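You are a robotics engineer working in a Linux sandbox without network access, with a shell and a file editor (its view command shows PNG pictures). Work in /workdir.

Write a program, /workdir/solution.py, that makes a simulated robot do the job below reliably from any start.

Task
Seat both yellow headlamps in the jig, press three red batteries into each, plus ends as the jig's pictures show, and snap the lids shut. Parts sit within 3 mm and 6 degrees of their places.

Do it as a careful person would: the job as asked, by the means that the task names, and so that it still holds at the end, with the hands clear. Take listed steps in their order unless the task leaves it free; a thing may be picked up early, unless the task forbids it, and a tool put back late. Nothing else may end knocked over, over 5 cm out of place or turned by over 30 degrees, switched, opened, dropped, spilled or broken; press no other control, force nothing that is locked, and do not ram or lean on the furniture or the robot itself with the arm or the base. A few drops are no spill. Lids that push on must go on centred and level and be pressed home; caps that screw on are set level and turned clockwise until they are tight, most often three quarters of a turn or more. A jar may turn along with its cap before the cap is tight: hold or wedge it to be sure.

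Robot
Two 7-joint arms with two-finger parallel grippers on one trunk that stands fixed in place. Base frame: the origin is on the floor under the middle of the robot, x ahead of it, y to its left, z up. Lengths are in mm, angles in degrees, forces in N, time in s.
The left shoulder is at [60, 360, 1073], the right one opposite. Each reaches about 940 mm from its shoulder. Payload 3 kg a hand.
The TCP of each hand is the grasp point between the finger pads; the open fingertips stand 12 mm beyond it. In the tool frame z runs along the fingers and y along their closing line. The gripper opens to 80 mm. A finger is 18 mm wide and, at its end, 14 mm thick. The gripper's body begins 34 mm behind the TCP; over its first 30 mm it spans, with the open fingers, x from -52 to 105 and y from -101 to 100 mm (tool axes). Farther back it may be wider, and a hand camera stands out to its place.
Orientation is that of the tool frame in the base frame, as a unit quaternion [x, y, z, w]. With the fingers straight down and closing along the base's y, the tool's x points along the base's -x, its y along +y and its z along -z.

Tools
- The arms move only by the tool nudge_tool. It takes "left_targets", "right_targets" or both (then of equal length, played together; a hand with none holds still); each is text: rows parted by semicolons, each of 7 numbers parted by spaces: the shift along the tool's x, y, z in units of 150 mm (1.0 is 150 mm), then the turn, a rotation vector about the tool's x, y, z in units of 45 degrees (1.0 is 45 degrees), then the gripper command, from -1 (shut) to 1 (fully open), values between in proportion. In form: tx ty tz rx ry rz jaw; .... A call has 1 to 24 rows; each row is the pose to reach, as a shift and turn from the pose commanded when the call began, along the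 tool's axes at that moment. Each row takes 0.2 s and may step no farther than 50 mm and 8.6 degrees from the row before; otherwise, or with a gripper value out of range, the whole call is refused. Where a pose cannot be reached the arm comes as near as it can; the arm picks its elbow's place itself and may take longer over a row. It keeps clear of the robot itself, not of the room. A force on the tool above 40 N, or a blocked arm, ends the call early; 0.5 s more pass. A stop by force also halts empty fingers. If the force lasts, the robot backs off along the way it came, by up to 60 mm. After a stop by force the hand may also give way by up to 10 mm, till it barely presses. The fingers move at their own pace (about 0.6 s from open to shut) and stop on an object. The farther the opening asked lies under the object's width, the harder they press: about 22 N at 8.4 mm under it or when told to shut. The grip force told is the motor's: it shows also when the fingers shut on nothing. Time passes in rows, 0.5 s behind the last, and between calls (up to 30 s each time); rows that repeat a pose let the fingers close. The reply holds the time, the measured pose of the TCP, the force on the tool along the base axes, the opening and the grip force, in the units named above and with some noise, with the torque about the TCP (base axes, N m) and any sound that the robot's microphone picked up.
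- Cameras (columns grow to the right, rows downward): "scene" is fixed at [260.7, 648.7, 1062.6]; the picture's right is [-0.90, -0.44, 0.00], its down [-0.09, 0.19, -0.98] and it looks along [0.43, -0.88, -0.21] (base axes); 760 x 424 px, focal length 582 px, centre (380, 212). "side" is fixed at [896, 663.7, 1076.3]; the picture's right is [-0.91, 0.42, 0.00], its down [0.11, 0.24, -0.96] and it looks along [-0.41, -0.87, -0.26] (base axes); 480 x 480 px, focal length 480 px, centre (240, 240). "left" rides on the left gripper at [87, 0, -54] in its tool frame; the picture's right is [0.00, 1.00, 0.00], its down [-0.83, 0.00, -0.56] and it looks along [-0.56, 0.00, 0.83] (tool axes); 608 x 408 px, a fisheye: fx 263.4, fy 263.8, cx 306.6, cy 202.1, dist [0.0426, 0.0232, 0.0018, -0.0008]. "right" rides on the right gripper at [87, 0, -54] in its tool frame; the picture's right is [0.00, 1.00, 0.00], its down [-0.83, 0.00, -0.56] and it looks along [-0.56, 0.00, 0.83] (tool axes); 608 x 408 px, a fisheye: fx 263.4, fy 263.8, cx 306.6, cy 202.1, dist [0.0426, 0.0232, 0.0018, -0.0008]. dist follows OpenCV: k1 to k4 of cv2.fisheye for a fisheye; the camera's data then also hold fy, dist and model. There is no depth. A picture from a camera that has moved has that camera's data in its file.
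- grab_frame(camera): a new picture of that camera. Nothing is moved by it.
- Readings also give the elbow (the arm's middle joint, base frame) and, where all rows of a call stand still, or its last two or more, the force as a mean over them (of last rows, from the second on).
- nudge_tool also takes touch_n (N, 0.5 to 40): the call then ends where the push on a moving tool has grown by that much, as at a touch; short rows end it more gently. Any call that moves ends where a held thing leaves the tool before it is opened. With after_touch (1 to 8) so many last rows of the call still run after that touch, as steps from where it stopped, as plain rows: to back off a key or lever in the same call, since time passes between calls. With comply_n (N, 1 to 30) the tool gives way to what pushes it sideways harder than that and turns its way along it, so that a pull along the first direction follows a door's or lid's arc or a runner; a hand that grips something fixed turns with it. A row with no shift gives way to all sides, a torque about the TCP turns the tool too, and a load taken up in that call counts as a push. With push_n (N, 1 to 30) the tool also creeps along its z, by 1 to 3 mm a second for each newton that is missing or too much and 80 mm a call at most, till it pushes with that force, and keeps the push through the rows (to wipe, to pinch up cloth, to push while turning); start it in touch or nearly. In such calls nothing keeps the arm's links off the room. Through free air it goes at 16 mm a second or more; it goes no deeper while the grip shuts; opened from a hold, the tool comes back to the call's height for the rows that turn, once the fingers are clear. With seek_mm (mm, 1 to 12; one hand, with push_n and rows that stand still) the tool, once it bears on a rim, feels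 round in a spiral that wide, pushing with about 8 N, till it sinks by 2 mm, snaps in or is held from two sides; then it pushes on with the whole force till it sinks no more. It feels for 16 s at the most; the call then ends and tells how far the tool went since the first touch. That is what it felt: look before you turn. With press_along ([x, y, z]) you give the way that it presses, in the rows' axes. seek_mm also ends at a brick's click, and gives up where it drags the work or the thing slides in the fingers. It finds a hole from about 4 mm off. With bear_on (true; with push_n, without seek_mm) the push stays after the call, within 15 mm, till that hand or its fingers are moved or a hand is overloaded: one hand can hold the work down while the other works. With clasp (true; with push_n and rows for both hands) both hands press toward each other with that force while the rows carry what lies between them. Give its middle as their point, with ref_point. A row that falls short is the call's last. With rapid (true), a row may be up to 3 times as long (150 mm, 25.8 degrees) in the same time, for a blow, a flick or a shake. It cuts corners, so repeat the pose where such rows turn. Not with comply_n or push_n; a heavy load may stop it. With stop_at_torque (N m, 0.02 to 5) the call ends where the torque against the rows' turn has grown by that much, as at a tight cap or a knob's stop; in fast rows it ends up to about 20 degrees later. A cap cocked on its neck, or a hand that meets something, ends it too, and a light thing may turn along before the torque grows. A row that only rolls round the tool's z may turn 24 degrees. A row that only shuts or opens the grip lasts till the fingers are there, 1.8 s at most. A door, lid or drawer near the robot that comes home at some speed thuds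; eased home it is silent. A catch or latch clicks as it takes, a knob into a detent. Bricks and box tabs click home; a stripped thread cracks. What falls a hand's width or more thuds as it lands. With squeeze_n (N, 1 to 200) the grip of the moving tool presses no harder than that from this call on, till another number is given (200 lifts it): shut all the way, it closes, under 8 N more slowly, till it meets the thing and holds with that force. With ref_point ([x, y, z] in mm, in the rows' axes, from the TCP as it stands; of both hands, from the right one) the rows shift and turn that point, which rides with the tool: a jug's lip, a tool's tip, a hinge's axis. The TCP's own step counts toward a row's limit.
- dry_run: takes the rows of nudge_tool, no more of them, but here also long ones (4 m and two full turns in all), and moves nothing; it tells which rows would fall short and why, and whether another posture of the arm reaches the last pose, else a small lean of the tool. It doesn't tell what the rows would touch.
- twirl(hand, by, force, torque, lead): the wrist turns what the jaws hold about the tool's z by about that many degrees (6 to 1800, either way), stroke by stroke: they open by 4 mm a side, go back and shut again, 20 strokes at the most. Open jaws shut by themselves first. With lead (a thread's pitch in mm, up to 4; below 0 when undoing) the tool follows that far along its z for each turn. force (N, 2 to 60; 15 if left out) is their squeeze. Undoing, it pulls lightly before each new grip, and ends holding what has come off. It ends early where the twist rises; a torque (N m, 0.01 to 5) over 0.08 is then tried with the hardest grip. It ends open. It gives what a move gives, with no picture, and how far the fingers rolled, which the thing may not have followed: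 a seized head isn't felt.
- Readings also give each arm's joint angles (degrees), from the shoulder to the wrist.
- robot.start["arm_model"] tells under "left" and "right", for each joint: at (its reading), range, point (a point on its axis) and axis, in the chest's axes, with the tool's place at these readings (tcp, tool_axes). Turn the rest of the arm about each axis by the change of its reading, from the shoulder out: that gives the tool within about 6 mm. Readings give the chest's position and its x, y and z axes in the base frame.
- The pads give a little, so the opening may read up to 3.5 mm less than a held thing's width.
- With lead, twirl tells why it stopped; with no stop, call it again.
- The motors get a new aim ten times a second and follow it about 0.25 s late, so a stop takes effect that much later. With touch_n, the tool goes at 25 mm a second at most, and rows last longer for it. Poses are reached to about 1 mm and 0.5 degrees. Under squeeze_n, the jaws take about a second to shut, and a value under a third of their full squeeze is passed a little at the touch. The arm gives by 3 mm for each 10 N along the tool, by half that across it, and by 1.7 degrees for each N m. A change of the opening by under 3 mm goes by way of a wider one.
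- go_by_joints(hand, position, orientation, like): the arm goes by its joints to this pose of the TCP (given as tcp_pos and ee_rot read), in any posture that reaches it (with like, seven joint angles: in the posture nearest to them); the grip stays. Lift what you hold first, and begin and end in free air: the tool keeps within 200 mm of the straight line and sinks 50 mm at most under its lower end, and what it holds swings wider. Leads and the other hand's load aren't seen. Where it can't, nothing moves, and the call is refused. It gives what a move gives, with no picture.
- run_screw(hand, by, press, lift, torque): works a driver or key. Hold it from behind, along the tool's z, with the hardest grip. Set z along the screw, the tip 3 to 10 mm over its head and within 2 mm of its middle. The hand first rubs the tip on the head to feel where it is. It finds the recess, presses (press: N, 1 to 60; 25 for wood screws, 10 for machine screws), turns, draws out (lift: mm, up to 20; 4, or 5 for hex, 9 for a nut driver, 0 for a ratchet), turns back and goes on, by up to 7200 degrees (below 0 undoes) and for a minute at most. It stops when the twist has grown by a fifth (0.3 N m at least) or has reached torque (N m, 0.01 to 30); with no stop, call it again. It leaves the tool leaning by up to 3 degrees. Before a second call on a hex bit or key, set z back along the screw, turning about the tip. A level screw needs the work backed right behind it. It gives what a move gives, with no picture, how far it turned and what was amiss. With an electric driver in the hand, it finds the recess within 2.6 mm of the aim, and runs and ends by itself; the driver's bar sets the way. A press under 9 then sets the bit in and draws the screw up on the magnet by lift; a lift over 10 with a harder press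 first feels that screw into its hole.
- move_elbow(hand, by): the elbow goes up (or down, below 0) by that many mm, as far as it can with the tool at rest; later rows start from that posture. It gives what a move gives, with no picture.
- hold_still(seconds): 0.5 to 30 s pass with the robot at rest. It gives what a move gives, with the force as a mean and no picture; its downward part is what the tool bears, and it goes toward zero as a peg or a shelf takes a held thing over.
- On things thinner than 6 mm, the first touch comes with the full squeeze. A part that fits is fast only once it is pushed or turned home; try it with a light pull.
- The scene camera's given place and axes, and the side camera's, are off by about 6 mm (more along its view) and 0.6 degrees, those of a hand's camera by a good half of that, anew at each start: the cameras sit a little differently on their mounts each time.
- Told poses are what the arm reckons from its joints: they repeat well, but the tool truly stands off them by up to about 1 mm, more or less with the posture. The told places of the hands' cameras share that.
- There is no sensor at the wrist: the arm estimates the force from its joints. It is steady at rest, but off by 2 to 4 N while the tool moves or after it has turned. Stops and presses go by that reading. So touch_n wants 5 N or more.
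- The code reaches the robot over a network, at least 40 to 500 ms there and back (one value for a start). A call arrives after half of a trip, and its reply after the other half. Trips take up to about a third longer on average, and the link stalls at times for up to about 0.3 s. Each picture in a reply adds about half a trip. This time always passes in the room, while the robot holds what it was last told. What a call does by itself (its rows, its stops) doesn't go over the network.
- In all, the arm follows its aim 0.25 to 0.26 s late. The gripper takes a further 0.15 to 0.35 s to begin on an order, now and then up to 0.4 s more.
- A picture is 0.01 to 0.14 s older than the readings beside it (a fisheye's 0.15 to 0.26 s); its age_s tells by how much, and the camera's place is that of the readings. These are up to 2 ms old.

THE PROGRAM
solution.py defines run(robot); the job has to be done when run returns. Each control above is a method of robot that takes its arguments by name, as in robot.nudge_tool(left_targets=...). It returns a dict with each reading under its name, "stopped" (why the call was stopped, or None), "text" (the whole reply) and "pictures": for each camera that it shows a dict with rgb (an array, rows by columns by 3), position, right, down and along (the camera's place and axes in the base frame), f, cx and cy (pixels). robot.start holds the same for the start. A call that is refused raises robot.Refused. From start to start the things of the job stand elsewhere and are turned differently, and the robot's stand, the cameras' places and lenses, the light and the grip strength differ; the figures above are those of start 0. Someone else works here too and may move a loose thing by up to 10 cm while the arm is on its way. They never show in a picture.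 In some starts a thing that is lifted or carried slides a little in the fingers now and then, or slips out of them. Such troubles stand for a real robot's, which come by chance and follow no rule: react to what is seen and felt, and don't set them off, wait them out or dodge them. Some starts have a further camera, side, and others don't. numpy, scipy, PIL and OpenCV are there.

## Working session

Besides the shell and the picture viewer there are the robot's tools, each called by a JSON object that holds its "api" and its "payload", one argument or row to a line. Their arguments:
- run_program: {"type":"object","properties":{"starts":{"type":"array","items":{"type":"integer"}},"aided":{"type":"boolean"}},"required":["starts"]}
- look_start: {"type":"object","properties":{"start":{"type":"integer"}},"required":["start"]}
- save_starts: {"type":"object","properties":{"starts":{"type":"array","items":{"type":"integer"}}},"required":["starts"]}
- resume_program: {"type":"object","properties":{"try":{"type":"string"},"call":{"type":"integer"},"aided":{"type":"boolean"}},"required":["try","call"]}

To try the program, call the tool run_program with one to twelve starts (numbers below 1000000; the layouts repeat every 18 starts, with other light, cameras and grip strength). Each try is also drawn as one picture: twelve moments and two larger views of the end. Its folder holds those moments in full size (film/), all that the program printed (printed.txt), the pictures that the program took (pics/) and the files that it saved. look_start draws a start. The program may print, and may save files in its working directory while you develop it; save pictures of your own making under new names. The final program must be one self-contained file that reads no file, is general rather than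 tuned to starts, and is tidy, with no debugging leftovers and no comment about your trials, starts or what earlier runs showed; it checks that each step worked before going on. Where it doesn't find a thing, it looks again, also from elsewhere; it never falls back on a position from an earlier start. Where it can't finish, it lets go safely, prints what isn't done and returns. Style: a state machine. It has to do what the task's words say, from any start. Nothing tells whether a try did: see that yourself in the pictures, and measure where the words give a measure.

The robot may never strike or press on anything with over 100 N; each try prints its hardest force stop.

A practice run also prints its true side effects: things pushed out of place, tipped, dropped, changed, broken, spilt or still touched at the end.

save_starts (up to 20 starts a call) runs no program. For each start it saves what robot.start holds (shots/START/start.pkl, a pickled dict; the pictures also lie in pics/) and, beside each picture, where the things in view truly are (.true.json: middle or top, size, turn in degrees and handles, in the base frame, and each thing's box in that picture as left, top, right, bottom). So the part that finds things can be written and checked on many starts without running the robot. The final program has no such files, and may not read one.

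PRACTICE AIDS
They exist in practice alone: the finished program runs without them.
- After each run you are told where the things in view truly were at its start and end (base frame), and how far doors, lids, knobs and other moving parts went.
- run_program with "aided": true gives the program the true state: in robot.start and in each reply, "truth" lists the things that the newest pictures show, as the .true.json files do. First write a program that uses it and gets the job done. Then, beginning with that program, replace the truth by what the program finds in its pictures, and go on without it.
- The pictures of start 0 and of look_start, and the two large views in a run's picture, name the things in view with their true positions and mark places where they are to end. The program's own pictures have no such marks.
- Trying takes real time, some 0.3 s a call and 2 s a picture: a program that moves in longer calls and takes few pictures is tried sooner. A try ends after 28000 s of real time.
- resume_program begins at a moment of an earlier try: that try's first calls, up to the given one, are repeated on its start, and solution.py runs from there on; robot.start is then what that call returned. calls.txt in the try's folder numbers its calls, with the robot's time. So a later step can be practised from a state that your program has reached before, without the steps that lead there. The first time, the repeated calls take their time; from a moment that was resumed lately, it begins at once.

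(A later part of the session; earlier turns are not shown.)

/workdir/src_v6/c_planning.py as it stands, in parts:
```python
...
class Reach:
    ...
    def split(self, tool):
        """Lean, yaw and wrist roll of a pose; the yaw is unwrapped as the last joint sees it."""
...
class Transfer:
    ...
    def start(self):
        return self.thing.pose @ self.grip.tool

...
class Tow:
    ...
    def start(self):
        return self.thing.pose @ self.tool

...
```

```bash
cd /workdir && awk '/#3[0-9] /,/#125 /' runs/040_start234114/log.txt | cut -c1-170 | grep -v "pic v\|track\|plus" | head -140
```

```text
     #30 t=81 r [ 450.1 -349.9 1030.4] yaw 0 lean 0 f [-2.9 -0.7 -5.7] w 52.6 e-353  
     #31 t=83 l [665.2 272.1 906.9] yaw -29 lean 0 f [ 0.5  0.5 -1.8] w 80.1 e343  
     plan left lamp open 80 (0,) cost 4.0 0.1s
aim 
     #33 t=88 l [644.8 285.3 796.6] yaw -29 lean 0 f [ 1.  -0.3 -0.5] w 80.1 e344  
     tri [645.7 285.3 760.8] -> [645.4 285.6 761.8] yaw 151 tilt 1 [80. 85.] 
     #35 t=90 l [646.3 285.4 780.5] yaw -30 lean 0 f [ 0.1 -0.2  0.4] w 80.1 e344  
grasp 
     #36 t=92 l [646.4 285.2 763.9] yaw -30 lean 0 f [ 0.8 -1.3  1. ] w 80.1 e344  
     #37 t=95 l [646.3 285.2 764. ] yaw -30 lean 0 f [ 0.9 -1.4  0.7] w 65.2 e344  
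     #38 t=97 l [645.4 285.1 796.3] yaw -30 lean 0 f [-0.8 -0.6 -1.7] w 65.2 e345  
carry 
     #39 t=102 l [735.4 -30.5 821.3] yaw -180 lean 0 f [-3.5 -2.1  0.5] w 65.2 e246  
     #40 t=103 l [735.  -30.8 823.6] yaw -180 lean 0 f [-3.1 -2.  -1. ] w 65.2 e246  
seat_lamp 
     #42 t=106 l [732.8 -28.1 802. ] yaw -180 lean 1 f [-1.9 -3.1 -2.2] w 65.2 e252  
     #43 t=108 l [733.7 -29.1 791.2] yaw -180 lean 2 f [-1.2  0.7  0.9] w 65.2 e249 stopped in row 8 (left hand): the force on the tool changed by as much as was asked; t
     #44 t=110 l [733.7 -29.1 791.2] yaw -180 lean 2 f [-2.2  0.9 -0.4] w 74.2 e249  
     #45 t=112 l [733.  -28.8 830.7] yaw -180 lean 2 f [0.4 1.  1.5] w 74.2 e254  
check_lamp 
     #46 t=114 l [683.1 -29.2 901.3] yaw -180 lean 0 f [-0.4  2.2  1.3] w 80.1 e277  
choose@47 [('b', 745, -297, 744, 0), ('b', 591, -83, 745, 0), ('b', 585, 160, 744, 0), ('b', 821, -253, 754, 0), ('b', 739, -232, 755, 0), ('b', 693, -130, 756, 0), ('l',
look [776.8 275.2 761.5]
     plan left lamp open 80 (1,) cost 0.0 0.1s
     #48 t=119 l [781.  251.2 903.5] yaw -79 lean 0 f [1.1 1.2 1.4] w 80.1 e353  
     plan left lamp open 80 (1,) cost 0.0 0.1s
aim 
     #50 t=123 l [776.4 276.7 792.1] yaw -79 lean 0 f [1.4 0.9 2. ] w 80.1 e362  
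     tri [777.  276.  760.8] -> [777.  276.5 761.5] yaw 101 tilt 0 [83. 78.] 
     #52 t=125 l [777.5 276.1 775.9] yaw -79 lean 0 f [1.7 2.1 1.6] w 80.1 e360  
grasp 
     #53 t=127 l [776.7 275.5 760.4] yaw -79 lean 0 f [ 0.3 -0.7 -0.2] w 80.1 e360  
     #54 t=130 l [776.7 275.5 760.5] yaw -79 lean 0 f [ 0.2 -1.  -0.5] w 65.5 e360  
     #55 t=132 l [777.  276.1 792.8] yaw -79 lean 0 f [-0.8 -0.1 -0.5] w 65.5 e362  
carry 
     #56 t=136 l [733.8  70.6 818.7] yaw -180 lean 0 f [-1.3 -0.5 -2.2] w 65.5 e316  
seat_lamp 
     #58 t=138 l [731.8  68.4 798.8] yaw -180 lean 0 f [-1.5 -0.8 -2.6] w 65.5 e314  
     #59 t=141 l [733.6  69.7 787.8] yaw -180 lean 1 f [ 0.1 -0.3  2.1] w 65.5 e313 stopped in row 8 (left hand): the force on the tool changed by as much as was asked; t
     #60 t=143 l [732.9  69.4 787.8] yaw -180 lean 1 f [-0.4 -0.2  0.9] w 74.5 e313  
     #61 t=146 l [732.5  69.9 827.3] yaw -180 lean 1 f [-0.5 -0.7 -0.8] w 74.5 e318  
check_lamp 
     #62 t=147 l [682.4  68.5 901.5] yaw -180 lean 0 f [-0.6 -0.4  1.3] w 80.1 e334  
choose@63 [('b', 745, -297, 744, 0), ('b', 591, -83, 745, 0), ('b', 585, 160, 744, 0), ('b', 821, -253, 754, 0), ('b', 739, -232, 755, 0), ('b', 693, -130, 756, 0)]
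look [585.5 159.7 744.2]
     plan left sides open 24 [648.2 149.7 756. ] cost 0.1 1.8s
     #64 t=152 l [539.8 131.2 847.6] yaw -147 lean 0 f [-1.2  0.   0.8] w 80.1 e347  
     plan left sides open 24 [648.2 149.7 756. ] cost 0.1 2.1s
aim 
     #66 t=157 l [586.2 161.2 785.6] yaw -147 lean 0 f [ 0.4 -0.4  2.7] w 24.9 e357  
     tri [586.1 161.  745. ] -> [586.1 161.1 745.4] yaw -147 tilt 3 [ 90. 100.] 
     #68 t=159 l [586.  160.3 769.2] yaw -147 lean 0 f [ 0.6 -0.8  2.1] w 24.9 e355  
grasp 
     #69 t=161 l [586.2 160.9 753.3] yaw -148 lean 0 f [0.7 1.8 0.5] w 24.9 e354  
     #70 t=163 l [586.1 160.8 753.4] yaw -148 lean 0 f [0.6 1.9 0.9] w 9.0 e354  
     #71 t=165 l [586.  160.8 784.9] yaw -148 lean 0 f [-0.2  2.3 -1.3] w 9.0 e359  
carry 
     #72 t=170 l [648.2 149.5 796.2] yaw -0 lean 0 f [3.4 3.3 1.2] w 9.0 e272  
set_down 
     #74 t=172 l [648.3 149.4 777. ] yaw -0 lean 0 f [1.4 2.3 3.3] w 9.0 e269  
     #75 t=175 l [649.4 149.6 764. ] yaw -0 lean 0 f [1.5 0.3 4.1] w 9.0 e268  
     #76 t=177 l [649.4 149.7 764.1] yaw -0 lean 0 f [ 2.  -0.1 -1.7] w 18.8 e268  
     #77 t=179 l [648.4 150.6 800.6] yaw -0 lean 0 f [ 0.4  0.8 -2.9] w 18.8 e273  
choose@77 [('b', 745, -297, 744, 0), ('b', 591, -83, 745, 0), ('b', 821, -253, 754, 0), ('b', 739, -232, 755, 0), ('b', 693, -130, 756, 0), ('b', 648, 150, 756, 0)]
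look [648.2 149.7 756. ]
     plan left ends open 57 (0, 1) cost 0.1 2.0s
     #78 t=185 l [648.6  96.3 860.1] yaw -90 lean 0 f [-1.  -3.3 -4.3] w 80.1 e304  
     plan left ends open 57 (0, 1) cost 0.1 1.6s
aim 
     #80 t=189 l [649.2 149.6 796.9] yaw -90 lean 0 f [-1.5 -0.7 -3.3] w 57.1 e319  
     tri [649.5 150.1 756. ] -> [649.4 150.2 756.5] yaw -1 tilt 1 [ 78. 100.] 
     #82 t=192 l [649.7 150.  780.5] yaw -90 lean 0 f [-1.  -2.  -4.3] w 57.1 e317  
grasp 
     #83 t=194 l [649.3 149.6 764.3] yaw -90 lean 0 f [ 0.2 -0.8  2.3] w 57.1 e314  
     #84 t=196 l [649.5 150.5 764.2] yaw -90 lean 0 f [ 0.  -0.1  2.1] w 43.7 e315  
     #85 t=198 l [649.1 150.6 796.4] yaw -90 lean 0 f [-0.3 -0.5  1.8] w 43.7 e319  
carry 
     #86 t=202 l [734.  -28.5 832.6] yaw -180 lean 0 f [-1.1 -0.8  0.7] w 43.7 e249  
lay_battery 
     #88 t=205 l [734.4 -27.9 811.8] yaw -180 lean 0 f [-0.6  0.6  1.1] w 43.7 e245  
     #89 t=207 l [735.6 -27.7 801. ] yaw -181 lean 0 f [ 0.3  0.6 -0.3] w 43.7 e244  
     #90 t=209 l [735.6 -27.7 801. ] yaw -181 lean 0 f [ 0.7  0.6 -0.1] w 52.6 e244  
     #91 t=211 l [734.8 -28.1 841. ] yaw -181 lean 0 f [-0.4 -0.4 -0.8] w 52.6 e248  
choose@91 [('b', 745, -297, 744, 0), ('b', 591, -83, 745, 0), ('b', 821, -253, 754, 0), ('b', 739, -232, 755, 0), ('b', 693, -130, 756, 0)]
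inspect 
     #92 t=213 l [679.  -26.6 881. ] yaw -181 lean 0 f [ 0.1  0.1 -0.3] w 52.6 e277  
choose@93 [('b', 745, -297, 744, 0), ('b', 591, -83, 745, 0), ('b', 821, -253, 754, 0), ('b', 739, -232, 755, 0), ('b', 694, -130, 755, 0)]
press_battery 
     #94 t=217 l [739.3 -20.6 830. ] yaw -180 lean 12 f [-0.9  0.  -0.8] w 0.0 e260  
     #95 t=218 l [739.3 -21.1 814.5] yaw -180 lean 12 f [ 0.2 -1.1 -0.1] w 0.0 e259  
     #96 t=222 l [740.  -21.5 801.1] yaw -180 lean 12 f [-2.5  3.5 11.8] w 0.0 e257  
     #97 t=224 l [739.3 -21.1 833.8] yaw -180 lean 12 f [-0.5 -1.   0.1] w 0.0 e262  
choose@97 [('b', 745, -297, 744, 0), ('b', 591, -83, 745, 0), ('b', 821, -253, 754, 0), ('b', 739, -232, 755, 0), ('b', 694, -130, 755, 0)]
inspect 
     #98 t=226 l [678.8 -29.1 881.2] yaw -180 lean 0 f [-0.3  2.2  0.1] w 30.0 e273  
choose@99 [('b', 745, -297, 744, 0), ('b', 591, -83, 745, 0), ('b', 821, -253, 754, 0), ('b', 739, -232, 755, 0), ('b', 695, -130, 756, 0)]
look [ 694.5 -129.8  755.9]
     plan right ends open 57 (0, 0) cost 2.1 1.0s
     #100 t=232 l [564.6 160.2 956.4] yaw -90 lean 0 f [ 1.7  1.7 -0.4] w 30.0 e332  
     #101 t=234 l [ 449.6  350.  1029.4] yaw 0 lean 0 f [3.7 1.9 2.1] w 30.0 e353  
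     #102 t=240 r [ 616.8 -156.6  879.7] yaw 157 lean 0 f [ 0.5 -0.6 -0.5] w 79.8 e-313  
     #103 t=242 r [ 641.1 -129.6  859.2] yaw 179 lean 0 f [ 0.5  1.1 -0.6] w 79.8 e-310  
     plan right ends open 57 (0, 0) cost 0.1 1.0s
aim 
     #105 t=245 r [ 694.9 -130.1  796.8] yaw 180 lean 0 f [ 0.5  0.1 -1.8] w 56.6 e-303  
     tri [ 695.6 -129.6  756. ] -> [ 695.7 -129.8  756.9] yaw 90 tilt 1 [ 92. 100.] 
     #107 t=248 r [ 696.4 -129.3  781. ] yaw 179 lean 0 f [-1.1 -0.7 -0.9] w 56.6 e-296  
grasp 
     #108 t=250 r [ 695.3 -129.4  764.5] yaw 179 lean 0 f [ 1.  -0.4  1.4] w 56.6 e-294  
     #109 t=252 r [ 695.3 -129.6  764.4] yaw 179 lean 0 f [0.4 0.2 1.2] w 43.7 e-294  
     #110 t=254 r [ 694.7 -130.   796.1] yaw 179 lean 0 f [ 1.2  0.  -1.1] w 43.7 e-298  
carry 
     #111 t=257 r [722.9 -29.4 832.5] yaw 180 lean 0 f [1.  1.5 1.3] w 43.7 e-257  
lay_battery 
     #113 t=260 r [724.3 -29.9 813. ] yaw 179 lean 0 f [ 0.5 -0.1  1.1] w 43.7 e-256  
     #114 t=262 r [724.3 -29.7 800.7] yaw 180 lean 0 f [-0.1  0.4 -0.6] w 43.7 e-254  
     #115 t=264 r [724.3 -29.8 800.7] yaw 180 lean 0 f [ 0.1 -0.1 -0.7] w 52.6 e-254  
     #116 t=266 r [723.9 -29.6 840.4] yaw 180 lean 0 f [-0.1  0.6 -1.1] w 52.6 e-255  
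choose@116 [('b', 746, -300, 745, 0), ('b', 821, -253, 754, 0), ('b', 739, -232, 755, 0), ('b', 592, -82, 744, 0)]
inspect 
     #117 t=268 r [680.4 -28.5 881.3] yaw 180 lean 0 f [-0.3  1.9 -0.3] w 52.6 e-266  
choose@118 [('b', 746, -300, 745, 0), ('b', 821, -253, 754, 0), ('b', 739, -232, 755, 0), ('b', 592, -82, 744, 0)]
press_battery 
     #119 t=271 r [727.4 -37.  829.9] yaw 180 lean 12 f [ 1.2  0.3 -1.7] w 0.0 e-255  
     #120 t=273 r [728.8 -37.9 814.2] yaw 180 lean 12 f [ 0.7 -0.1 -1.4] w 0.0 e-253  
     #121 t=276 r [729.5 -37.  800.9] yaw 180 lean 12 f [-1.9 -1.1 11. ] w 0.0 e-251  
     #122 t=278 r [728.5 -36.8 833.7] yaw 180 lean 12 f [-1.2 -0.6 -0.6] w 0.0 e-257  
choose@122 [('b', 746, -300, 745, 0), ('b', 821, -253, 754, 0), ('b', 739, -232, 755, 0), ('b', 592, -82, 744, 0)]
inspect 
     #123 t=280 r [679.6 -28.9 881.8] yaw 180 lean 0 f [-0.5  0.4  1.2] w 30.0 e-269  
choose@124 [('b', 746, -300, 745, 0), ('b', 821, -253, 754, 0), ('b', 739, -232, 755, 0), ('b', 592, -82, 744, 0)]
look [592.  -81.7 744.2]
     plan right ends open 57 (0, 2) cost 0.1 1.4s
     #125 t=285 r [540.5 -66.7 847.2] yaw 164 lean 0 f [-0.5  1.   0.2] w 79.8 e-283  
```

{"api": "resume_program", "payload": {
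  "try": "039_start234114",
  "call": 131
}}

```text
start 234114: the program ran to its end; ended at 325 s after 0 calls; force stops 0; side effects: hl battery is still touched; picture: runs/044_start234114/film.png
truly, at the start (base frame, mm): winter headlamp middle [777.0, 277.0, 750.0], turned -169.0 degrees; lithium battery middle [586.0, 161.0, 745.0], turned -147.0 degrees; lithium battery middle [591.0, -82.0, 745.0], turned 75.0 degrees; lithium battery middle [819.0, -126.0, 756.0], turned -105.0 degrees; winter headlamp middle [646.0, 286.0, 751.0], turned -119.0 degrees; lithium battery middle [746.0, -297.0, 745.0], turned 158.0 degrees; lithium battery middle [821.0, -262.0, 745.0], turned 9.0 degrees; lithium battery middle [739.0, -230.0, 756.0], turned -103.0 degrees; winter headlamp lid middle [610.0, 306.0, 757.0], turned to 180.0 degrees (shut 0.0, open 180.0); battery contact spring middle [646.0, 312.0, 757.0], slid to -0.0 (shut 0.0, open 3.0); battery contact spring middle [667.0, 300.0, 757.0], slid to -0.0 (shut 0.0, open 3.0); lamp jig middle [717.0, 20.0, 762.0], turned -90.0 degrees; headlamp button middle [664.0, 275.0, 750.0], slid to -0.0 (shut 0.0, open 2.0); lamp kit board middle [725.0, 0.0, 751.0], turned -90.0 degrees; winter headlamp lid middle [769.0, 317.0, 757.0], turned to 180.0 degrees (shut 0.0, open 180.0); headlamp leaflet middle [964.0, -14.0, 873.0], turned -89.0 degrees
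truly, at the end (base frame, mm): winter headlamp middle [735.0, 70.0, 777.0], turned 91.0 degrees; lithium battery middle [735.0, -30.0, 782.0], turned -90.0 degrees; lithium battery middle [591.0, -83.0, 745.0], turned 75.0 degrees; lithium battery middle [723.0, -29.0, 782.0], turned 90.0 degrees; winter headlamp middle [735.0, -29.0, 777.0], turned 90.0 degrees; lithium battery middle [746.0, -297.0, 745.0], turned 158.0 degrees; lithium battery middle [821.0, -262.0, 745.0], turned 9.0 degrees; lithium battery middle [739.0, -230.0, 756.0], turned -103.0 degrees; headlamp button middle [714.0, -29.0, 776.0], slid to -0.0 (shut 0.0, open 2.0); lamp kit board middle [725.0, 0.0, 751.0], turned -90.0 degrees; lamp jig middle [718.0, 20.0, 762.0], turned -90.0 degrees; winter headlamp lid middle [777.0, -29.0, 784.0], turned to 180.0 degrees (shut 0.0, open 180.0); headlamp button middle [714.0, 70.0, 776.0], slid to -0.0 (shut 0.0, open 2.0); winter headlamp lid middle [776.0, 70.0, 784.0], turned to 180.0 degrees (shut 0.0, open 180.0); headlamp leaflet middle [964.0, -14.0, 873.0], turned -89.0 degrees
truly, parts that move: winter headlamp lid turns from 0 (shut) to 180 (open) degrees: 180 at the start, 180 to 180 on the way, 180 at the end; battery contact spring slides from 0 (shut) to 3 (open) mm: -0 at the start, -0 to -0 on the way, -0 at the end; headlamp button slides from 0 (shut) to 2 (open) mm: -0 at the start, -0 to -0 on the way, -0 at the end; winter headlamp lid turns from 0 (shut) to 180 (open) degrees: 180 at the start, 180 to 180 on the way, 180 at the end; winter headlamp lid turns from 0 (shut) to 180 (open) degrees: 180 at the start, 180 to 180 on the way, 180 at the end; winter headlamp lid turns from 0 (shut) to 180 (open) degrees: 180 at the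 start, 180 to 180 on the way, 180 at the end; winter headlamp lid turns from 0 (shut) to 180 (open) degrees: 180 at the start, 180 to 180 on the way, 180 at the end; winter headlamp lid turns from 0 (shut) to 180 (open) degrees: 180 at the start, 180 to 180 on the way, 180 at the end
STOPPED: None
t: 324.9
left_tcp_pos: [450.3, 349.9, 1030.1]
left_gripper_width: 30.0
right_tcp_pos: [591.5, -82.8, 754.4]
right_gripper_width: 43.7
```

```bash
cd /workdir && awk '/#125 /,/#180 /' runs/040_start234114/log.txt | cut -c1-150 | grep -v "pic v\|track\|plus\|choose" | head -140; sed -n 120,178p runs/039_start234114/calls.txt | tr '\n' ';'
```

```text
     #125 t=285 r [540.5 -66.7 847.2] yaw 164 lean 0 f [-0.5  1.   0.2] w 79.8 e-283  
     plan right ends open 57 (0, 2) cost 0.1 1.5s
aim 
     #127 t=290 r [591.6 -81.7 785.1] yaw 165 lean 0 f [ 0.1  0.5 -0.2] w 56.8 e-276  
     tri [591.8 -81.8 745. ] -> [591.6 -82.1 744.9] yaw 76 tilt 4 [ 72. 100.] 
     #129 t=292 r [592.3 -82.3 769.6] yaw 165 lean 0 f [-0.1  0.   0.3] w 56.8 e-273  
grasp 
     #130 t=294 r [591.2 -82.  753.5] yaw 165 lean 0 f [-0.3  0.3  0.1] w 56.8 e-268  
     #131 t=296 r [591.2 -81.9 753.6] yaw 165 lean 0 f [-0.4  0.5  0.3] w 43.7 e-268  
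     #132 t=298 r [590.8 -81.6 785.2] yaw 165 lean 0 f [-1.7  1.2  0. ] w 43.7 e-275  
carry 
     #133 t=300 r [747.7 -30.5 832.6] yaw 180 lean 0 f [-0.5  0.9  1.8] w 43.7 e-254  
lay_battery 
     #135 t=303 r [746.6 -29.7 812.6] yaw 180 lean 0 f [-1.4  0.8  0.5] w 43.7 e-252  
     #136 t=306 r [747.4 -28.9 800.5] yaw 180 lean 0 f [ 0.9 -0.5  0.3] w 43.7 e-251  
     #137 t=307 r [747.3 -28.9 800.5] yaw 180 lean 0 f [ 1.1 -0.7  0.8] w 52.6 e-251  
     #138 t=310 r [747.4 -29.3 840.6] yaw 180 lean 0 f [ 0.4  0.6 -0.5] w 52.6 e-255  
inspect 
     #139 t=311 r [679.3 -29.  881.6] yaw 180 lean 0 f [ 0.6  0.4 -0.7] w 52.6 e-267  
press_battery 
     #141 t=315 r [752.4 -37.1 828.8] yaw 180 lean 12 f [ 0.2 -1.  -1.2] w 0.0 e-254  
     #142 t=317 r [751.9 -37.6 814.8] yaw 180 lean 12 f [ 1.1 -0.4 -1. ] w 0.0 e-253  
     #143 t=320 r [752.8 -36.9 800.7] yaw 180 lean 12 f [-0.8 -2.6 11. ] w 0.0 e-252  
     #144 t=322 r [751.9 -36.8 834. ] yaw 181 lean 12 f [-0.2 -0.1 -0.3] w 0.0 e-257  
inspect 
     #145 t=324 r [679.5 -29.8 881.6] yaw 180 lean 0 f [ 0.6 -0.2  1.5] w 30.0 e-271  
look [ 739.2 -231.9  755.2]
     plan right ends open 57 (1, 1) cost 2.3 0.8s
     #147 t=332 r [ 773.6 -209.1  861.9] yaw 18 lean 0 f [-2.7 -1.2 -3.5] w 79.8 e-266  
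     #148 t=334 r [ 791.8 -243.7  859. ] yaw -12 lean 0 f [-6.2 -0.5 -3.5] w 79.8 e-269  
     plan right ends open 57 (1, 1) cost 2.3 0.9s
aim 
     #150 t=338 r [ 739.3 -231.1  796.9] yaw -13 lean 0 f [-4.9 -0.3 -3.2] w 56.8 e-250  
     tri [ 738.9 -230.9  756. ] -> [ 739.  -230.5  756.1] yaw -102 tilt 5 [ 68. 100.] 
     #152 t=340 r [ 739.  -230.8  779.4] yaw -13 lean 0 f [-4.2 -1.3 -3.7] w 56.8 e-249  
grasp 
     #153 t=342 r [ 738.8 -231.   764.4] yaw -13 lean 0 f [-1.7 -0.4  1.4] w 56.8 e-249  
     #154 t=344 r [ 738.9 -230.9  764.9] yaw -13 lean 0 f [-1.7 -0.3  1.4] w 43.7 e-249  
     #155 t=346 r [ 738.9 -231.2  796.9] yaw -13 lean 0 f [ 2.  -0.7 -1.3] w 43.7 e-251  
carry 
     #156 t=348 r [733.7  71.2 833. ] yaw -0 lean 8 f [1.  1.  0.9] w 43.7 e-158  
lay_battery 
     #158 t=351 r [732.6  70.4 814.1] yaw -0 lean 8 f [ 1.1 -0.3  0.4] w 43.7 e-157  
     #159 t=353 r [732.3  70.4 801.8] yaw -0 lean 8 f [ 0.5 -0.6  0.8] w 43.7 e-156  
     #160 t=355 r [732.2  70.4 801.7] yaw -0 lean 8 f [ 0.5 -0.5  0.8] w 52.6 e-156  
     #161 t=357 r [732.3  70.3 841.9] yaw -0 lean 8 f [-0.4  0.2 -2.1] w 52.6 e-159  
inspect 
     #162 t=361 r [761.8  22.  880.6] yaw -60 lean 0 f [-3.9 -0.5 -2.6] w 52.6 e-186  
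press_battery 
     #164 t=366 r [738.9  78.1 830. ] yaw 0 lean 12 f [ 0.7 -0.6  0.6] w 0.0 e-152  
     #165 t=367 r [738.7  78.2 814.7] yaw -0 lean 12 f [ 0.  -0.4  1.3] w 0.0 e-152  
     #166 t=371 r [740.3  78.3 800.7] yaw 0 lean 12 f [-0.9 -0.6  9.2] w 0.0 e-152  
     #167 t=373 r [739.6  78.  833.6] yaw 0 lean 12 f [-0.3  0.2 -1.5] w 0.0 e-154  
inspect 
     #168 t=376 r [761.8  22.7 881.7] yaw -60 lean 0 f [-1.8  0.9 -3.1] w 30.0 e-186  
look [ 820.8 -262.5  743.7]
     plan tow right [14.8  2.4  0. ] 1.0s
     #170 t=383 r [ 854.  -303.9  846.2] yaw -51 lean 0 f [-1.1 -0.7 -2.9] w 80.1 e-311  
     plan right ends open 57 (1, 0) cost 9.5 0.5s
aim 
     #172 t=388 r [ 821.1 -263.9  787.8] yaw -81 lean 40 f [-4.7  0.2 -4.3] w 57.1 e-356  
     tri [ 820.5 -261.8  745. ] -> [ 820.9 -262.2  744. ] yaw 9 tilt 1 [100. 100.] 
     #174 t=391 r [ 821.  -263.5  771.7] yaw -81 lean 40 f [-3.3  1.4 -3.8] w 57.1 e-358  
grasp 
     #175 t=392 r [ 821.5 -264.   756. ] yaw -81 lean 40 f [-0.9 -0.7 -0.8] w 57.1 e-360  
     #176 t=394 r [ 821.6 -263.9  756.1] yaw -81 lean 40 f [-0.6 -0.1 -0.9] w 43.7 e-360  
     #177 t=396 r [ 821.4 -264.1  787.6] yaw -81 lean 40 f [-0.9 -1.6 -0.8] w 43.7 e-358  
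carry 
     #178 t=402 r [717.7  70.1 833.9] yaw -0 lean 0 f [1.7 0.  2.8] w 43.7 e-168  
     #179 t=403 r [716.9  70.9 832.2] yaw -0 lean 0 f [ 3.  -0.3  2. ] w 43.7 e-167  
lay_battery 
     #181 t=405 r [716.3  69.7 812. ] yaw -0 lean 0 f [3.3 1.  2.2] w 43.7 e-167  
     #182 t=408 r [716.5  69.2 801.3] yaw -0 lean 1 f [-1.1  0.7  1.2] w 43.7 e-166  
     #183 t=410 r [716.5  69.  800.3] yaw -0 lean 1 f [-0.2 -0.1  1.2] w 52.6 e-166  
     #184 t=412 r [716.4  68.7 840.7] yaw -0 lean 1 f [ 0.7 -1.6 -0.5] w 52.6 e-168  
inspect 
     #185 t=415 r [762.6  22.  880.9] yaw -60 lean 0 f [-1.4 -2.8 -3.5] w 52.6 e-189  
press_battery 
     #187 t=419 r [727.6  62.3 829.9] yaw -0 lean 12 f [ 0.3 -2.2 -0.2] w 0.0 e-157  
     #188 t=421 r [727.7  60.8 814.7] yaw 0 lean 12 f [-1.  -1.4  0.3] w 0.0 e-156  
     #189 t=424 r [727.6  61.1 800.5] yaw 0 lean 12 f [-0.5 -1.5 10.6] w 0.0 e-154  
     #190 t=426 r [727.6  61.  833.3] yaw 0 lean 12 f [ 2.2  0.2 -1.9] w 0.0 e-157  
inspect 
     #191 t=430 r [761.5  21.5 881.4] yaw -60 lean 0 f [-1.3 -0.6 -3.3] w 30.0 e-187  
look [ 744.8 -297.5  744.4]
     plan right sides open 24 [ 692.6 -150.4  756. ] cost 6.3 1.2s
     #193 t=438 r [ 712.2 -202.5  856.2] yaw 103 lean 0 f [4.  1.4 1.4] w 79.8 e-301  
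     #194 t=441 r [ 695.6 -277.6  848.5] yaw 157 lean 0 f [4.5 1.8 2.6] w 79.8 e-351  
     plan right ends open 57 (1, 2) cost 2.5 1.2s
aim 
     #196 t=446 r [ 746.5 -296.9  785.5] yaw 68 lean 0 f [3.  2.  2.2] w 56.8 e-309  
     tri [ 746.6 -297.4  745. ] -> [ 746.3 -297.1  744.4] yaw 158 tilt 1 [ 92. 100.] 
     #198 t=449 r [ 746.7 -296.9  769.3] yaw 68 lean 0 f [2.1 2.  1. ] w 56.8 e-309  
grasp 
     #199 t=451 r [ 746.4 -297.3  753.6] yaw 68 lean 0 f [-0.4 -1.6  1.4] w 56.8 e-307  
     #200 t=453 r [ 746.2 -297.4  753.2] yaw 68 lean 0 f [-0.7 -1.3  1.7] w 43.7 e-307  
     #201 t=455 r [ 745.7 -297.5  785.5] yaw 68 lean 0 f [ 0.4 -0.9  0.6] w 43.7 e-309  
carry 
     #202 t=458 r [747.   69.7 833.4] yaw -0 lean 8 f [-1.7 -1.8 -2.2] w 43.7 e-160  
lay_battery 
     #204 t=461 r [744.9  68.  813.4] yaw -1 lean 8 f [-0.3 -2.  -1. ] w 43.7 e-159  
     #205 t=463 r [745.4  68.9 801.8] yaw -0 lean 8 f [ 0.  -0.4 -0.5] w 43.7 e-160  
     #206 t=465 r [745.2  69.2 801.5] yaw -0 lean 8 f [-0.2 -1.2 -0.6] w 52.6 e-160  
     #207 t=467 r [745.3  69.3 841.7] yaw -0 lean 8 f [-1.7  0.5  0. ] w 52.6 e-161  
inspect 
     #208 t=470 r [762.8  20.6 881.2] yaw -60 lean 0 f [-3.3  0.2 -3.7] w 52.6 e-185  
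press_battery 
     #210 t=476 r [751.1  62.2 830.1] yaw 0 lean 12 f [ 1.2  0.2 -0.8] w 0.0 e-157  
     #211 t=477 r [750.9  61.7 814.7] yaw 0 lean 12 f [0.  1.6 0.5] w 0.0 e-156  
     #212 t=480 r [752.9  61.8 800.7] yaw 0 lean 12 f [-2.3 -3.1  9.1] w 0.0 e-156  
     #213 t=483 r [752.2  61.3 833.2] yaw 0 lean 12 f [-1.8 -1.6 -1.8] w 0.0 e-157  
inspect 
     #214 t=486 r [762.1  22.1 881.6] yaw -60 lean 0 f [-2.9 -2.5 -4.3] w 30.0 e-184  
swing_lid 
     #216 t=494 r [777.4 -12.2 844.2] yaw 103 lean 0 f [2.1 0.7 1.8] w 75.9 e-214  
     #217 t=497 r [784.  -28.8 827.7] yaw 180 lean 0 f [2.1 0.  2.4] w 75.9 e-232  
     #218 t=500 r [785.1 -28.7 784.4] yaw 180 lean 0 f [0.5 0.  0.9] w 75.9 e-230  
     #219 t=503 r [784.7 -28.6 783.9] yaw 180 lean 0 f [ 0.4 -0.2  0.8] w 65.2 e-230  
     #220 t=506 r [779.7 -29.  803.7] yaw 180 lean 40 f [ 0.2 -0.8 -3. ] w 65.2 e-169  
     #221 t=508 r [779.7 -28.9 803.7] yaw 180 lean 40 f [ 0.5 -1.  -3.1] w 76.2 e-169  
     #222 t=511 r [779.3 -28.9 803.5] yaw 180 lean 0 f [ 0.4 -0.4  0.9] w 76.2 e-231  
     #223 t=513 r [779.3 -28.8 803.6] yaw 180 lean 0 f [ 0.9 -0.3  0.8] w 65.5 e-231  
     #224 t=516 r [763.9 -28.9 815.4] yaw 180 lean 40 f [ 1.7 -2.2  0.2] w 65.5 e-166  
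     #225 t=518 r [763.7 -28.9 814.6] yaw 180 lean 40 f [ 1.2 -1.8 -2.6] w 76.4 e-166  
     #226 t=521 r [764.3 -28.3 815.2] yaw 180 lean 0 f [-0.6 -1.2 -0.4] w 76.4 e-236  
     #227 t=523 r [764.4 -28.5 815.2] yaw 180 lean 0 f [-0.8 -1.1 -0.2] w 65.5 e-236  
     #228 t=526 r [744.7 -28.7 814.6] yaw 180 lean 40 f [ 0.4 -0.9 -0.7] w 65.5 e-160  
     #229 t=528 r [744.7 -29.  813.5] yaw 180 lean 40 f [ 0.3 -1.2 -2.6] w 75.6 e-160  
     #230 t=531 r [744.9 -29.1 813.3] yaw 180 lean 0 f [ 0.1  1.2 -0.5] w 75.6 e-241  
     #231 t=534 r [745.2 -29.2 813.6] yaw 180 lean 0 f [-0.6  0.3 -1.7] w 65.5 e-242  
     #232 t=536 r [734.4 -28.7 805.6] yaw 180 lean 28 f [ 1.1 -3.5  0. ] w 65.5 e-204  
     #233 t=538 r [734.  -28.5 805.1] yaw 180 lean 28 f [ 0.  -1.  -1.1] w 75.6 e-204  
     #234 t=540 r [734.  -28.3 844.6] yaw 180 lean 28 f [-0.3 -1.3 -2.1] w 75.6 e-213  
check_lid 
     #235 t=544 r [736.9 -48.3 880.7] yaw 120 lean 12 f [ 0.4 -0.2 -1.1] w 79.5 e-236  
     lid 24.0 []
snap_lid 
     #237 t=548 r [729.9 -28.8 854.6] yaw 180 lean 12 f [1.4 0.2 0.8] w 0.0 e-241  
     #238 t=550 r [729.9 -28.4 840.3] yaw 180 lean 12 f [ 0.7 -0.2 -0.4] w 0.0 e-239  
     #239 t=554 r [730.2 -28.9 806.8] yaw 180 lean 12 f [-4.3 -1.3  7.6] w 0.0 e-232  ['heard: click']
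120 270.3 s nudge_tool;121 273.4 s nudge_tool;122 275.5 s nudge_tool;123 277.3 s nudge_tool;124 277.8 s grab_frame;125 312.1 s nudge_tool;126 312.6 s grab_frame;127 318.2 s nudge_tool;128 318.6 s grab_frame;129 320.6 s nudge_tool;130 322.5 s nudge_tool;131 324.6 s nudge_tool;132 326.5 s nudge_tool;133 328.8 s nudge_tool;134 329.2 s grab_frame;135 331.4 s nudge_tool;136 333.6 s nudge_tool;137 335.8 s nudge_tool;138 337.9 s nudge_tool;139 339.7 s nudge_tool;140 340.1 s grab_frame;141 342.7 s nudge_tool;142 344.4 s nudge_tool;143 347.6 s nudge_tool;144 349.7 s nudge_tool;145 351.5 s nudge_tool;146 352.0 s grab_frame;147 358.4 s nudge_tool;148 360.6 s nudge_tool;149 361.0 s grab_frame;150 363.6 s nudge_tool;151 364.0 s grab_frame;152 365.9 s nudge_tool;153 367.8 s nudge_tool;154 369.8 s nudge_tool;155 371.7 s nudge_tool;156 374.5 s nudge_tool;157 374.9 s grab_frame;158 377.0 s nudge_tool;159 379.3 s nudge_tool;160 381.3 s nudge_tool;161 383.4 s nudge_tool;162 386.6 s nudge_tool;163 387.1 s grab_frame;164 391.2 s nudge_tool;165 393.0 s nudge_tool;166 396.1 s nudge_tool;167 398.3 s nudge_tool;168 401.7 s nudge_tool;169 402.2 s grab_frame;170 407.6 s nudge_tool;171 408.0 s grab_frame;172 413.9 s nudge_tool;173 415.4 s nudge_tool;174 415.9 s grab_frame;175 417.7 s nudge_tool;176 419.6 s nudge_tool;177 422.1 s nudge_tool;178 424.2 s nudge_tool;
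```

{"api": "resume_program", "payload": {
  "try": "039_start234114",
  "call": 176
}}

```text
start 234114: the program ran to its end; ended at 420 s after 0 calls; force stops 0; side effects: none; picture: runs/045_start234114/film.png
truly, at the start (base frame, mm): winter headlamp middle [777.0, 277.0, 750.0], turned -169.0 degrees; lithium battery middle [586.0, 161.0, 745.0], turned -147.0 degrees; lithium battery middle [591.0, -82.0, 745.0], turned 75.0 degrees; lithium battery middle [819.0, -126.0, 756.0], turned -105.0 degrees; winter headlamp middle [646.0, 286.0, 751.0], turned -119.0 degrees; lithium battery middle [746.0, -297.0, 745.0], turned 158.0 degrees; lithium battery middle [821.0, -262.0, 745.0], turned 9.0 degrees; lithium battery middle [739.0, -230.0, 756.0], turned -103.0 degrees; winter headlamp lid middle [610.0, 306.0, 757.0], turned to 180.0 degrees (shut 0.0, open 180.0); battery contact spring middle [646.0, 312.0, 757.0], slid to -0.0 (shut 0.0, open 3.0); battery contact spring middle [667.0, 300.0, 757.0], slid to -0.0 (shut 0.0, open 3.0); lamp jig middle [717.0, 20.0, 762.0], turned -90.0 degrees; headlamp button middle [664.0, 275.0, 750.0], slid to -0.0 (shut 0.0, open 2.0); lamp kit board middle [725.0, 0.0, 751.0], turned -90.0 degrees; winter headlamp lid middle [769.0, 317.0, 757.0], turned to 180.0 degrees (shut 0.0, open 180.0); headlamp leaflet middle [964.0, -14.0, 873.0], turned -89.0 degrees
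truly, at the end (base frame, mm): winter headlamp middle [735.0, 70.0, 777.0], turned 90.0 degrees; lithium battery middle [736.0, -30.0, 782.0], turned -90.0 degrees; lithium battery middle [747.0, -28.0, 782.0], turned 90.0 degrees; lithium battery middle [724.0, -28.0, 782.0], turned 90.0 degrees; winter headlamp middle [735.0, -29.0, 777.0], turned 90.0 degrees; lithium battery middle [746.0, -297.0, 745.0], turned 158.0 degrees; lithium battery middle [821.0, -262.0, 745.0], turned 9.0 degrees; lithium battery middle [735.0, 69.0, 782.0], turned -90.0 degrees; winter headlamp lid middle [777.0, -29.0, 784.0], turned to 180.0 degrees (shut 0.0, open 180.0); headlamp button middle [714.0, -29.0, 776.0], slid to -0.0 (shut 0.0, open 2.0); lamp kit board middle [725.0, 0.0, 751.0], turned -90.0 degrees; headlamp leaflet middle [964.0, -14.0, 873.0], turned -89.0 degrees; lamp jig middle [718.0, 20.0, 762.0], turned -90.0 degrees; winter headlamp lid middle [777.0, 70.0, 784.0], turned to 180.0 degrees (shut 0.0, open 180.0); headlamp button middle [714.0, 70.0, 776.0], slid to -0.0 (shut 0.0, open 2.0)
truly, parts that move: winter headlamp lid turns from 0 (shut) to 180 (open) degrees: 180 at the start, 180 to 180 on the way, 180 at the end; battery contact spring slides from 0 (shut) to 3 (open) mm: -0 at the start, -0 to -0 on the way, -0 at the end; headlamp button slides from 0 (shut) to 2 (open) mm: -0 at the start, -0 to -0 on the way, -0 at the end; winter headlamp lid turns from 0 (shut) to 180 (open) degrees: 180 at the start, 180 to 180 on the way, 180 at the end; winter headlamp lid turns from 0 (shut) to 180 (open) degrees: 180 at the start, 180 to 180 on the way, 180 at the end; winter headlamp lid turns from 0 (shut) to 180 (open) degrees: 180 at the start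, 180 to 180 on the way, 180 at the end; winter headlamp lid turns from 0 (shut) to 180 (open) degrees: 180 at the start, 180 to 180 on the way, 180 at the end
STOPPED: None
t: 420.1
left_tcp_pos: [450.2, 350.1, 1029.9]
left_gripper_width: 30.0
right_tcp_pos: [822.0, -261.5, 755.6]
right_gripper_width: 57.1
```

```bash
cd /workdir && cat > solution.py <<'EOF'
def run(robot):
    print("STOPPED:", robot.start.get("stopped"))
    print("\n".join(l for l in robot.start["text"].split("\n") if not l.startswith("left") and not l.startswith("chest")))
    robot.grab_frame(camera="right")
    robot.grab_frame(camera="scene")
EOF
cat src/c_planning.py | sed -n 1,330p
```

```text
# ---------------------------------------------------------------------------- planning

DOWN = np.diag([-1.0, 1.0, -1.0])           # fingers down, camera on the robot's side
WRIST_BACK, WRIST_OFFSET, ARM_STRETCH = 207.0, 88.0, 715.0
HOVER = 32.0                                # height from which the last move is a slow one
LID_OPENING = 76.0


def attitude(yaw, lean=(0, 0, 0)):
    """Tool axes: turned about the vertical, then leant by a rotation vector."""
    return turn(lean) @ turn(yaw * Z) @ DOWN


@functools.lru_cache(maxsize=256)
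def hand_boxes(opening, closing_to=None):
    return np.array(finger_boxes(opening, closing_to) + HAND_BOXES)


class Reach:
    """What one arm can reach, and the paths that its wrist allows."""

    def __init__(self, shoulder, roll_range):
        self.shoulder, self.roll_range = np.array(shoulder, float), roll_range
        self.rest = Pose(self.shoulder + (390, -math.copysign(10, shoulder[1]), -43), DOWN)
        self.watch = self.shoulder + (560, -math.copysign(170, shoulder[1]), -40)

    def split(self, tool):
        """Lean, yaw and wrist roll of a pose; the yaw is unwrapped as the last joint sees it."""
        lean = unit(np.cross(-Z, tool.R[:, 2])) * angle_between(-Z, tool.R[:, 2])
        yaw = Pose(R=turn(-lean) @ tool.R @ DOWN).yaw()
        wrist = tool @ (0, 0, -WRIST_BACK) - self.shoulder
        bearing, middle = math.degrees(math.atan2(wrist[1], wrist[0])), np.mean(self.roll_range)
        roll = (yaw - bearing - middle + 180) % 360 - 180 + middle
        return lean, bearing + roll, roll

    def spare(self, tool):
        """How much farther the arm could stretch."""
        wrist = tool @ (0, 0, -WRIST_BACK) - self.shoulder
        along = wrist @ tool.R[:, 2]
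        return ARM_STRETCH - math.hypot(norm(wrist - along * tool.R[:, 2]) - WRIST_OFFSET, along)

    def allows(self, tool):
        low, high = self.roll_range
        return self.spare(tool) > 0 and low + 12 < self.split(tool)[2] < high - 12

    def line(self, start, goal, step=45.0, turn_step=7.8):
        """Evenly spaced poses after `start` up to `goal`."""
        (lean_a, yaw_a, _), (lean_b, yaw_b, _) = self.split(start), self.split(goal)
        swing = abs(yaw_b - yaw_a) + norm(lean_b - lean_a)
        count = max(1, math.ceil(max(norm(goal.p - start.p) / step, swing / turn_step)))
        return [Pose(start.p + k * (goal.p - start.p),
                     attitude(yaw_a + k * (yaw_b - yaw_a), lean_a + k * (lean_b - lean_a)))
                for k in np.arange(1, count + 1) / count]

    def route(self, start, goal, body, obstacles):
        """Corner poses of a free way: straight, else over the top and nearer to the robot."""
        needed = min(10.0, *(clearance(carried(end, body), obstacles) - 1 for end in (start, goal)))
        detours = itertools.product((0, 25, 60, 120), (0, 50, 110, 180))
        for rise, back in sorted(detours, key=sum):
            corners = [goal]
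            if rise or back:
                height = max(start.p[2], goal.p[2]) + rise
                corners = [Pose(np.r_[end.p[0] - back, end.p[1], height], end.R) for end in (start, goal)] + [goal]
            poses = [pose for a, b in zip([start] + corners, corners) for pose in self.line(a, b, 12.0, 6.0)]
            if all(self.spare(pose) > -3 and clearance(carried(pose, body), obstacles) >= needed for pose in poses):
                return corners
        return None

    def effort(self, start, goal):
        """Roughly the seconds that a move takes."""
        return max(norm(goal.p - start.p) / 225, abs(self.split(goal)[1] - self.split(start)[1]) / 39)


def viewpoint(target, distance, R, bearing=25.0):
    """The tool pose whose camera sees a target this far off, `bearing` from the fingers' direction."""
    sight = np.array([-math.sin(math.radians(bearing)), 0, math.cos(math.radians(bearing))])
    return Pose(target - R @ (CAMERA_MOUNT.p + distance * sight), R)


def line_of_sight(count, slope=0.35):
    """Straight down for a first look; for each further one, at a slope from another side."""
    return turn(137 * count * Z) @ (slope * bool(count), 0, -1)


@dataclass(eq=False)
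class Thing:
    """A loose lamp or battery."""
    kind: str
    pose: Pose
    seen_from: float = math.inf             # distance of the camera that measured it
    setbacks: int = 0

    def boxes(self, pose=None):
        return carried(pose or self.pose, lamp_boxes() if self.kind == "lamp" else battery_boxes())

    def rest_height(self):
        return LAMP_HEIGHT if self.kind == "lamp" else BATTERY_RADIUS

    def middle(self):
        return self.pose @ (HINGE_X * X * (self.kind == "lamp"))

    def mismatch(self, other):
        """Under 1 where two sightings may be of the same thing."""
        apart = norm((self.middle() - other.middle())[:2])
        if self.kind == "lamp":
            return apart / 45
        return apart / (24 if abs(self.pose.R[:, 0] @ other.pose.R[:, 0]) > 0.9 else 14)

    def outline(self):
        return OPEN_LAMP if self.kind == "lamp" else BATTERY


@dataclass
class Grip:
    """A way of holding a thing: the tool in the thing's frame before and after the jaws square it up."""
    style: str
    tool: Pose
    held: Pose
    opening: float
    width: float
    cost: float


def dip(tool):
    """How far the fingertips' lowest corner lies under the origin of the tool's parent frame."""
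    return -min((tool @ (x, 0, FINGER_END))[2] for x in (-9, 9))


def sunk(tool, depth):
    """The tool, moved up or down to where its dip is this deep."""
    return tool.shifted((dip(tool) - depth) * Z)


def both_ways(*values):
    return [0] + [sign * value for value in values for sign in (1, -1)]


def overlook(tool):
    """How steeply the hand camera looks down on the origin of the tool's parent frame."""
    return 90 - angle_between(tool @ CAMERA_MOUNT.p, Z)


def lamp_grips():
    """Across the two ends, clear of the button, leaning toward or away from the lid."""
    grips = []
    for yaw, lean, depth, opening in itertools.product((0, 180), both_ways(10, 18, 25, 32), (12.5, 10, 8.5), (80, 75)):
        tool = Pose(R=attitude(yaw, lean * Y))
        tool = sunk(tool.shifted(-(tool @ (0, 0, 7)) * X), depth + abs(lean) / 32)
        cost = abs(lean) / 8 + (12.5 - depth) + (80 - opening) / 3 + max(0.0, 25 - overlook(tool)) / 3
        grips.append(Grip("lamp", tool, tool, opening, LAMP_LENGTH, cost))
    return grips


def end_grips():
    """By the ends, which centres a battery for its slot; any lean about its axis will do."""
    grips = []
    for yaw, lean, across, opening in itertools.product((90, -90), both_ways(10, 18, 25, 31, 35, 40),
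                                                        both_ways(3, 5.5, 6.7), (57, 52)):
        R = attitude(yaw, lean * X)
        for depth in (8.5, 9.5):
            tool = Pose(-R @ (across, 0, depth), R)
            if dip(tool) < 4.5:
                cost = abs(lean) / 8 + abs(across) / 4 + depth - 8.5 + (57 - opening) / 4
                grips.append(Grip("ends", tool, tool, opening, BATTERY_LENGTH, cost))
                break
    return grips


def side_grips():
    """By the sides, to fetch a battery whose ends are hemmed in; taken askew, it swings into line."""
    grips = []
    for yaw, lean, along, skew, spare in itertools.product((0, 180), both_ways(15, 25, 35), both_ways(7, 13),
                                                           both_ways(20, 38), (14, 8, 4.5)):
        R = attitude(yaw, lean * Y)
        held = sunk(Pose(-(R @ (0, 0, FINGER_END)) * X, R), 3.7 + abs(lean) / 60)
        slant = math.radians(skew)
        opening = 2 * BATTERY_RADIUS / math.cos(slant) + 18 * abs(math.tan(slant)) + spare
        cost = abs(lean) / 8 + abs(along) / 4 + abs(skew) / 8 + (14 - spare) / 3
        if not (skew and abs(along) > 7):
            tool = level(along * X, skew) @ held
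            grips.append(Grip("sides", tool, held.shifted(along * X), opening, 2 * BATTERY_RADIUS, cost))
    return grips


def nip_grips():
    """By the sides of one end with the very fingertips, for a battery that sticks up out of a wrong slot."""
    grips = []
    for yaw, end, lean, depth in itertools.product((0, 180), (1, -1), (12, 6, 18, 28, -8), (2.6, 1.8, 1.0)):
        R = attitude(yaw, -end * lean * Y)
        tool = sunk(Pose((15 * end - (R @ (0, 0, FINGER_END))[0]) * X, R), depth)
        grips.append(Grip("sides", tool, tool, 17.0, 2 * BATTERY_RADIUS, 24 - 2 * depth + abs(lean - 12) / 8))
    return grips


GRIPS = {"lamp": sorted(lamp_grips(), key=lambda grip: grip.cost),
         "battery": sorted(end_grips() + side_grips() + nip_grips(), key=lambda grip: grip.cost)}


def slot_pose(lamp, slot, plus):
    """The pose of a battery seated in a slot with its plus end toward this sign of the lamp's y."""
    return lamp @ level(((slot - 1) * SLOT_PITCH, 0, -SLOT_DEPTH), 90 * plus)


def release_pose(grip, target, lean, in_slot):
    """Where the tool lets go over a target.  A battery held by its ends may be rolled to any lean;
    over a slot it is dropped from where the fingertips just clear the rim."""
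    if grip.style != "ends":
        return target @ grip.held
    present = math.degrees(math.atan2(grip.held.R[1, 2], -grip.held.R[2, 2]))
    tool = Pose(R=turn((lean - present) * X)) @ grip.held
    return target @ (sunk(tool, -SLOT_DEPTH - 0.7).shifted(-0.5 * X) if in_slot else tool)


def lamp_tows():
    """Shifts of a lamp under the shut fingertips, each with the (tool, stroke) pairs that bring it about."""
    tools = [Pose(R=attitude(yaw) @ turn(lean * Y)) for lean in both_ways(15) for yaw in range(0, 360, 45)]
    tools = [sunk(tool.shifted(5 * X - tool @ (0, 0, FINGER_END)), 0) for tool in tools]
    shifts = [turn(heading * Z) @ (length * X) for length in (20, 35, 50) for heading in range(0, 360, 45)]
    return [(shift, [(tool, shift) for tool in tools]) for shift in shifts]


def battery_tows():
    """The same for a battery: it slides along its axis, and sideways it rolls half as far as the fingertips go."""
    options = []
    for shift in (sign * shift for shift in (7 * Y, 15 * X, 30 * X, 45 * X, 70 * X) for sign in (1, -1)):
        ways = []
        for lean, across, yaw in itertools.product(both_ways(12, 22, 30, 36), (0, 1, -1), (90, -90, 0, 180)):
            R, face = (attitude(yaw, lean * X), turn(lean * X) @ Y) if yaw % 180 else (attitude(yaw, lean * Y), Y)
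            play = (6 if yaw % 180 else 11) - abs(shift[1]) / 2
            tool = Pose(face * (across * play - shift[1] / 2) - FINGER_END * R[:, 2], R)
            tool = tool.shifted(-BATTERY_RADIUS * R[:, 2]) if yaw % 180 else sunk(tool, -BATTERY_RADIUS)
            ways.append((tool, shift + shift[1] * face))
        options.append((shift, ways))
    return options


TOWS = {"lamp": lamp_tows(), "battery": battery_tows()}


def lid_grip(lamp, angle, yaw, lean, radius, depth):
    """The tool pose that pinches a lid across its two ends, `radius` from the hinge and `depth` beyond the TCP."""
    return lamp @ Pose(lid_frame(angle) @ (radius, 0, -3), attitude(yaw, -lean * Y)) @ Pose(-depth * Z)


@dataclass
class Transfer:
    """One pick and place; `place` is (pocket,), (pocket, slot), or () for a spot on the bench."""
    hand: str
    thing: Thing
    grip: Grip
    target: Pose
    place: tuple
    lean: float
    cost: float

    def end(self):
        return release_pose(self.grip, self.target, self.lean, len(self.place) == 2)

    def start(self):
        return self.thing.pose @ self.grip.tool

    def drop(self):
        """How far the thing still has to fall when it is let go."""
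        return (self.end() @ self.grip.held.inverse()).p[2] - self.target.p[2]

    def up(self):
        return self.thing.pose.R[:, 2]

    def opening(self):
        return self.grip.opening

    def body(self):
        return hand_boxes(self.grip.opening, self.grip.width)


@dataclass
class Tow:
    """A stroke that draws a thing out of a tight corner; `tool` is in the thing's frame."""
    hand: str
    thing: Thing
    tool: Pose
    stroke: np.ndarray
    target: Pose

    def start(self):
        return self.thing.pose @ self.tool

    def up(self):
        return Z

    def opening(self):
        return 0.0

    def body(self):
        return hand_boxes(0)


def easy(pick):
    """Whether a pick is a firm grip with room to spare."""
    cost, _, grip = pick
    return cost - grip.cost < 8 and grip.cost < 18


class Planner:
    """Chooses arms, grips and spots among the obstacles as last seen."""

    def __init__(self, reaches, bench, obstacles, room):
        self.reaches, self.bench = reaches, bench
        self.tight, self.roomy = obstacles + margin(0.7), obstacles + margin(room)

    def approach_cost(self, hand, tool, up, body):
        """The cost of a straight approach along `up`, or None where it is blocked or out of reach."""
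        reach = self.reaches[hand]
        if not reach.allows(tool) or not reach.allows(tool.shifted(HOVER * up)):
            return None
        swept = np.vstack([carried(tool.shifted(rise * up), body) for rise in (0, 10, HOVER)])
        if clearance(swept, self.tight, 1) < 0.2:
            return None
        return 3 * max(0.0, 1 - reach.spare(tool) / 15) + 8 * (clearance(swept, self.roomy, 1) < 0.2)

    def confirms(self, step):
        """Whether the approach of a planned step is still free."""
        return self.approach_cost(step.hand, step.start(), step.up(), step.body()) is not None

    def shove(self, thing, grip):
        """How far a thing that is taken askew would push a neighbour aside as it swings into line."""
        squared = thing.pose @ grip.tool @ grip.held.inverse()
        before, after = (clearance(thing.boxes(pose.shifted(2 * Z)), self.tight, 0) for pose in (thing.pose, squared))
```

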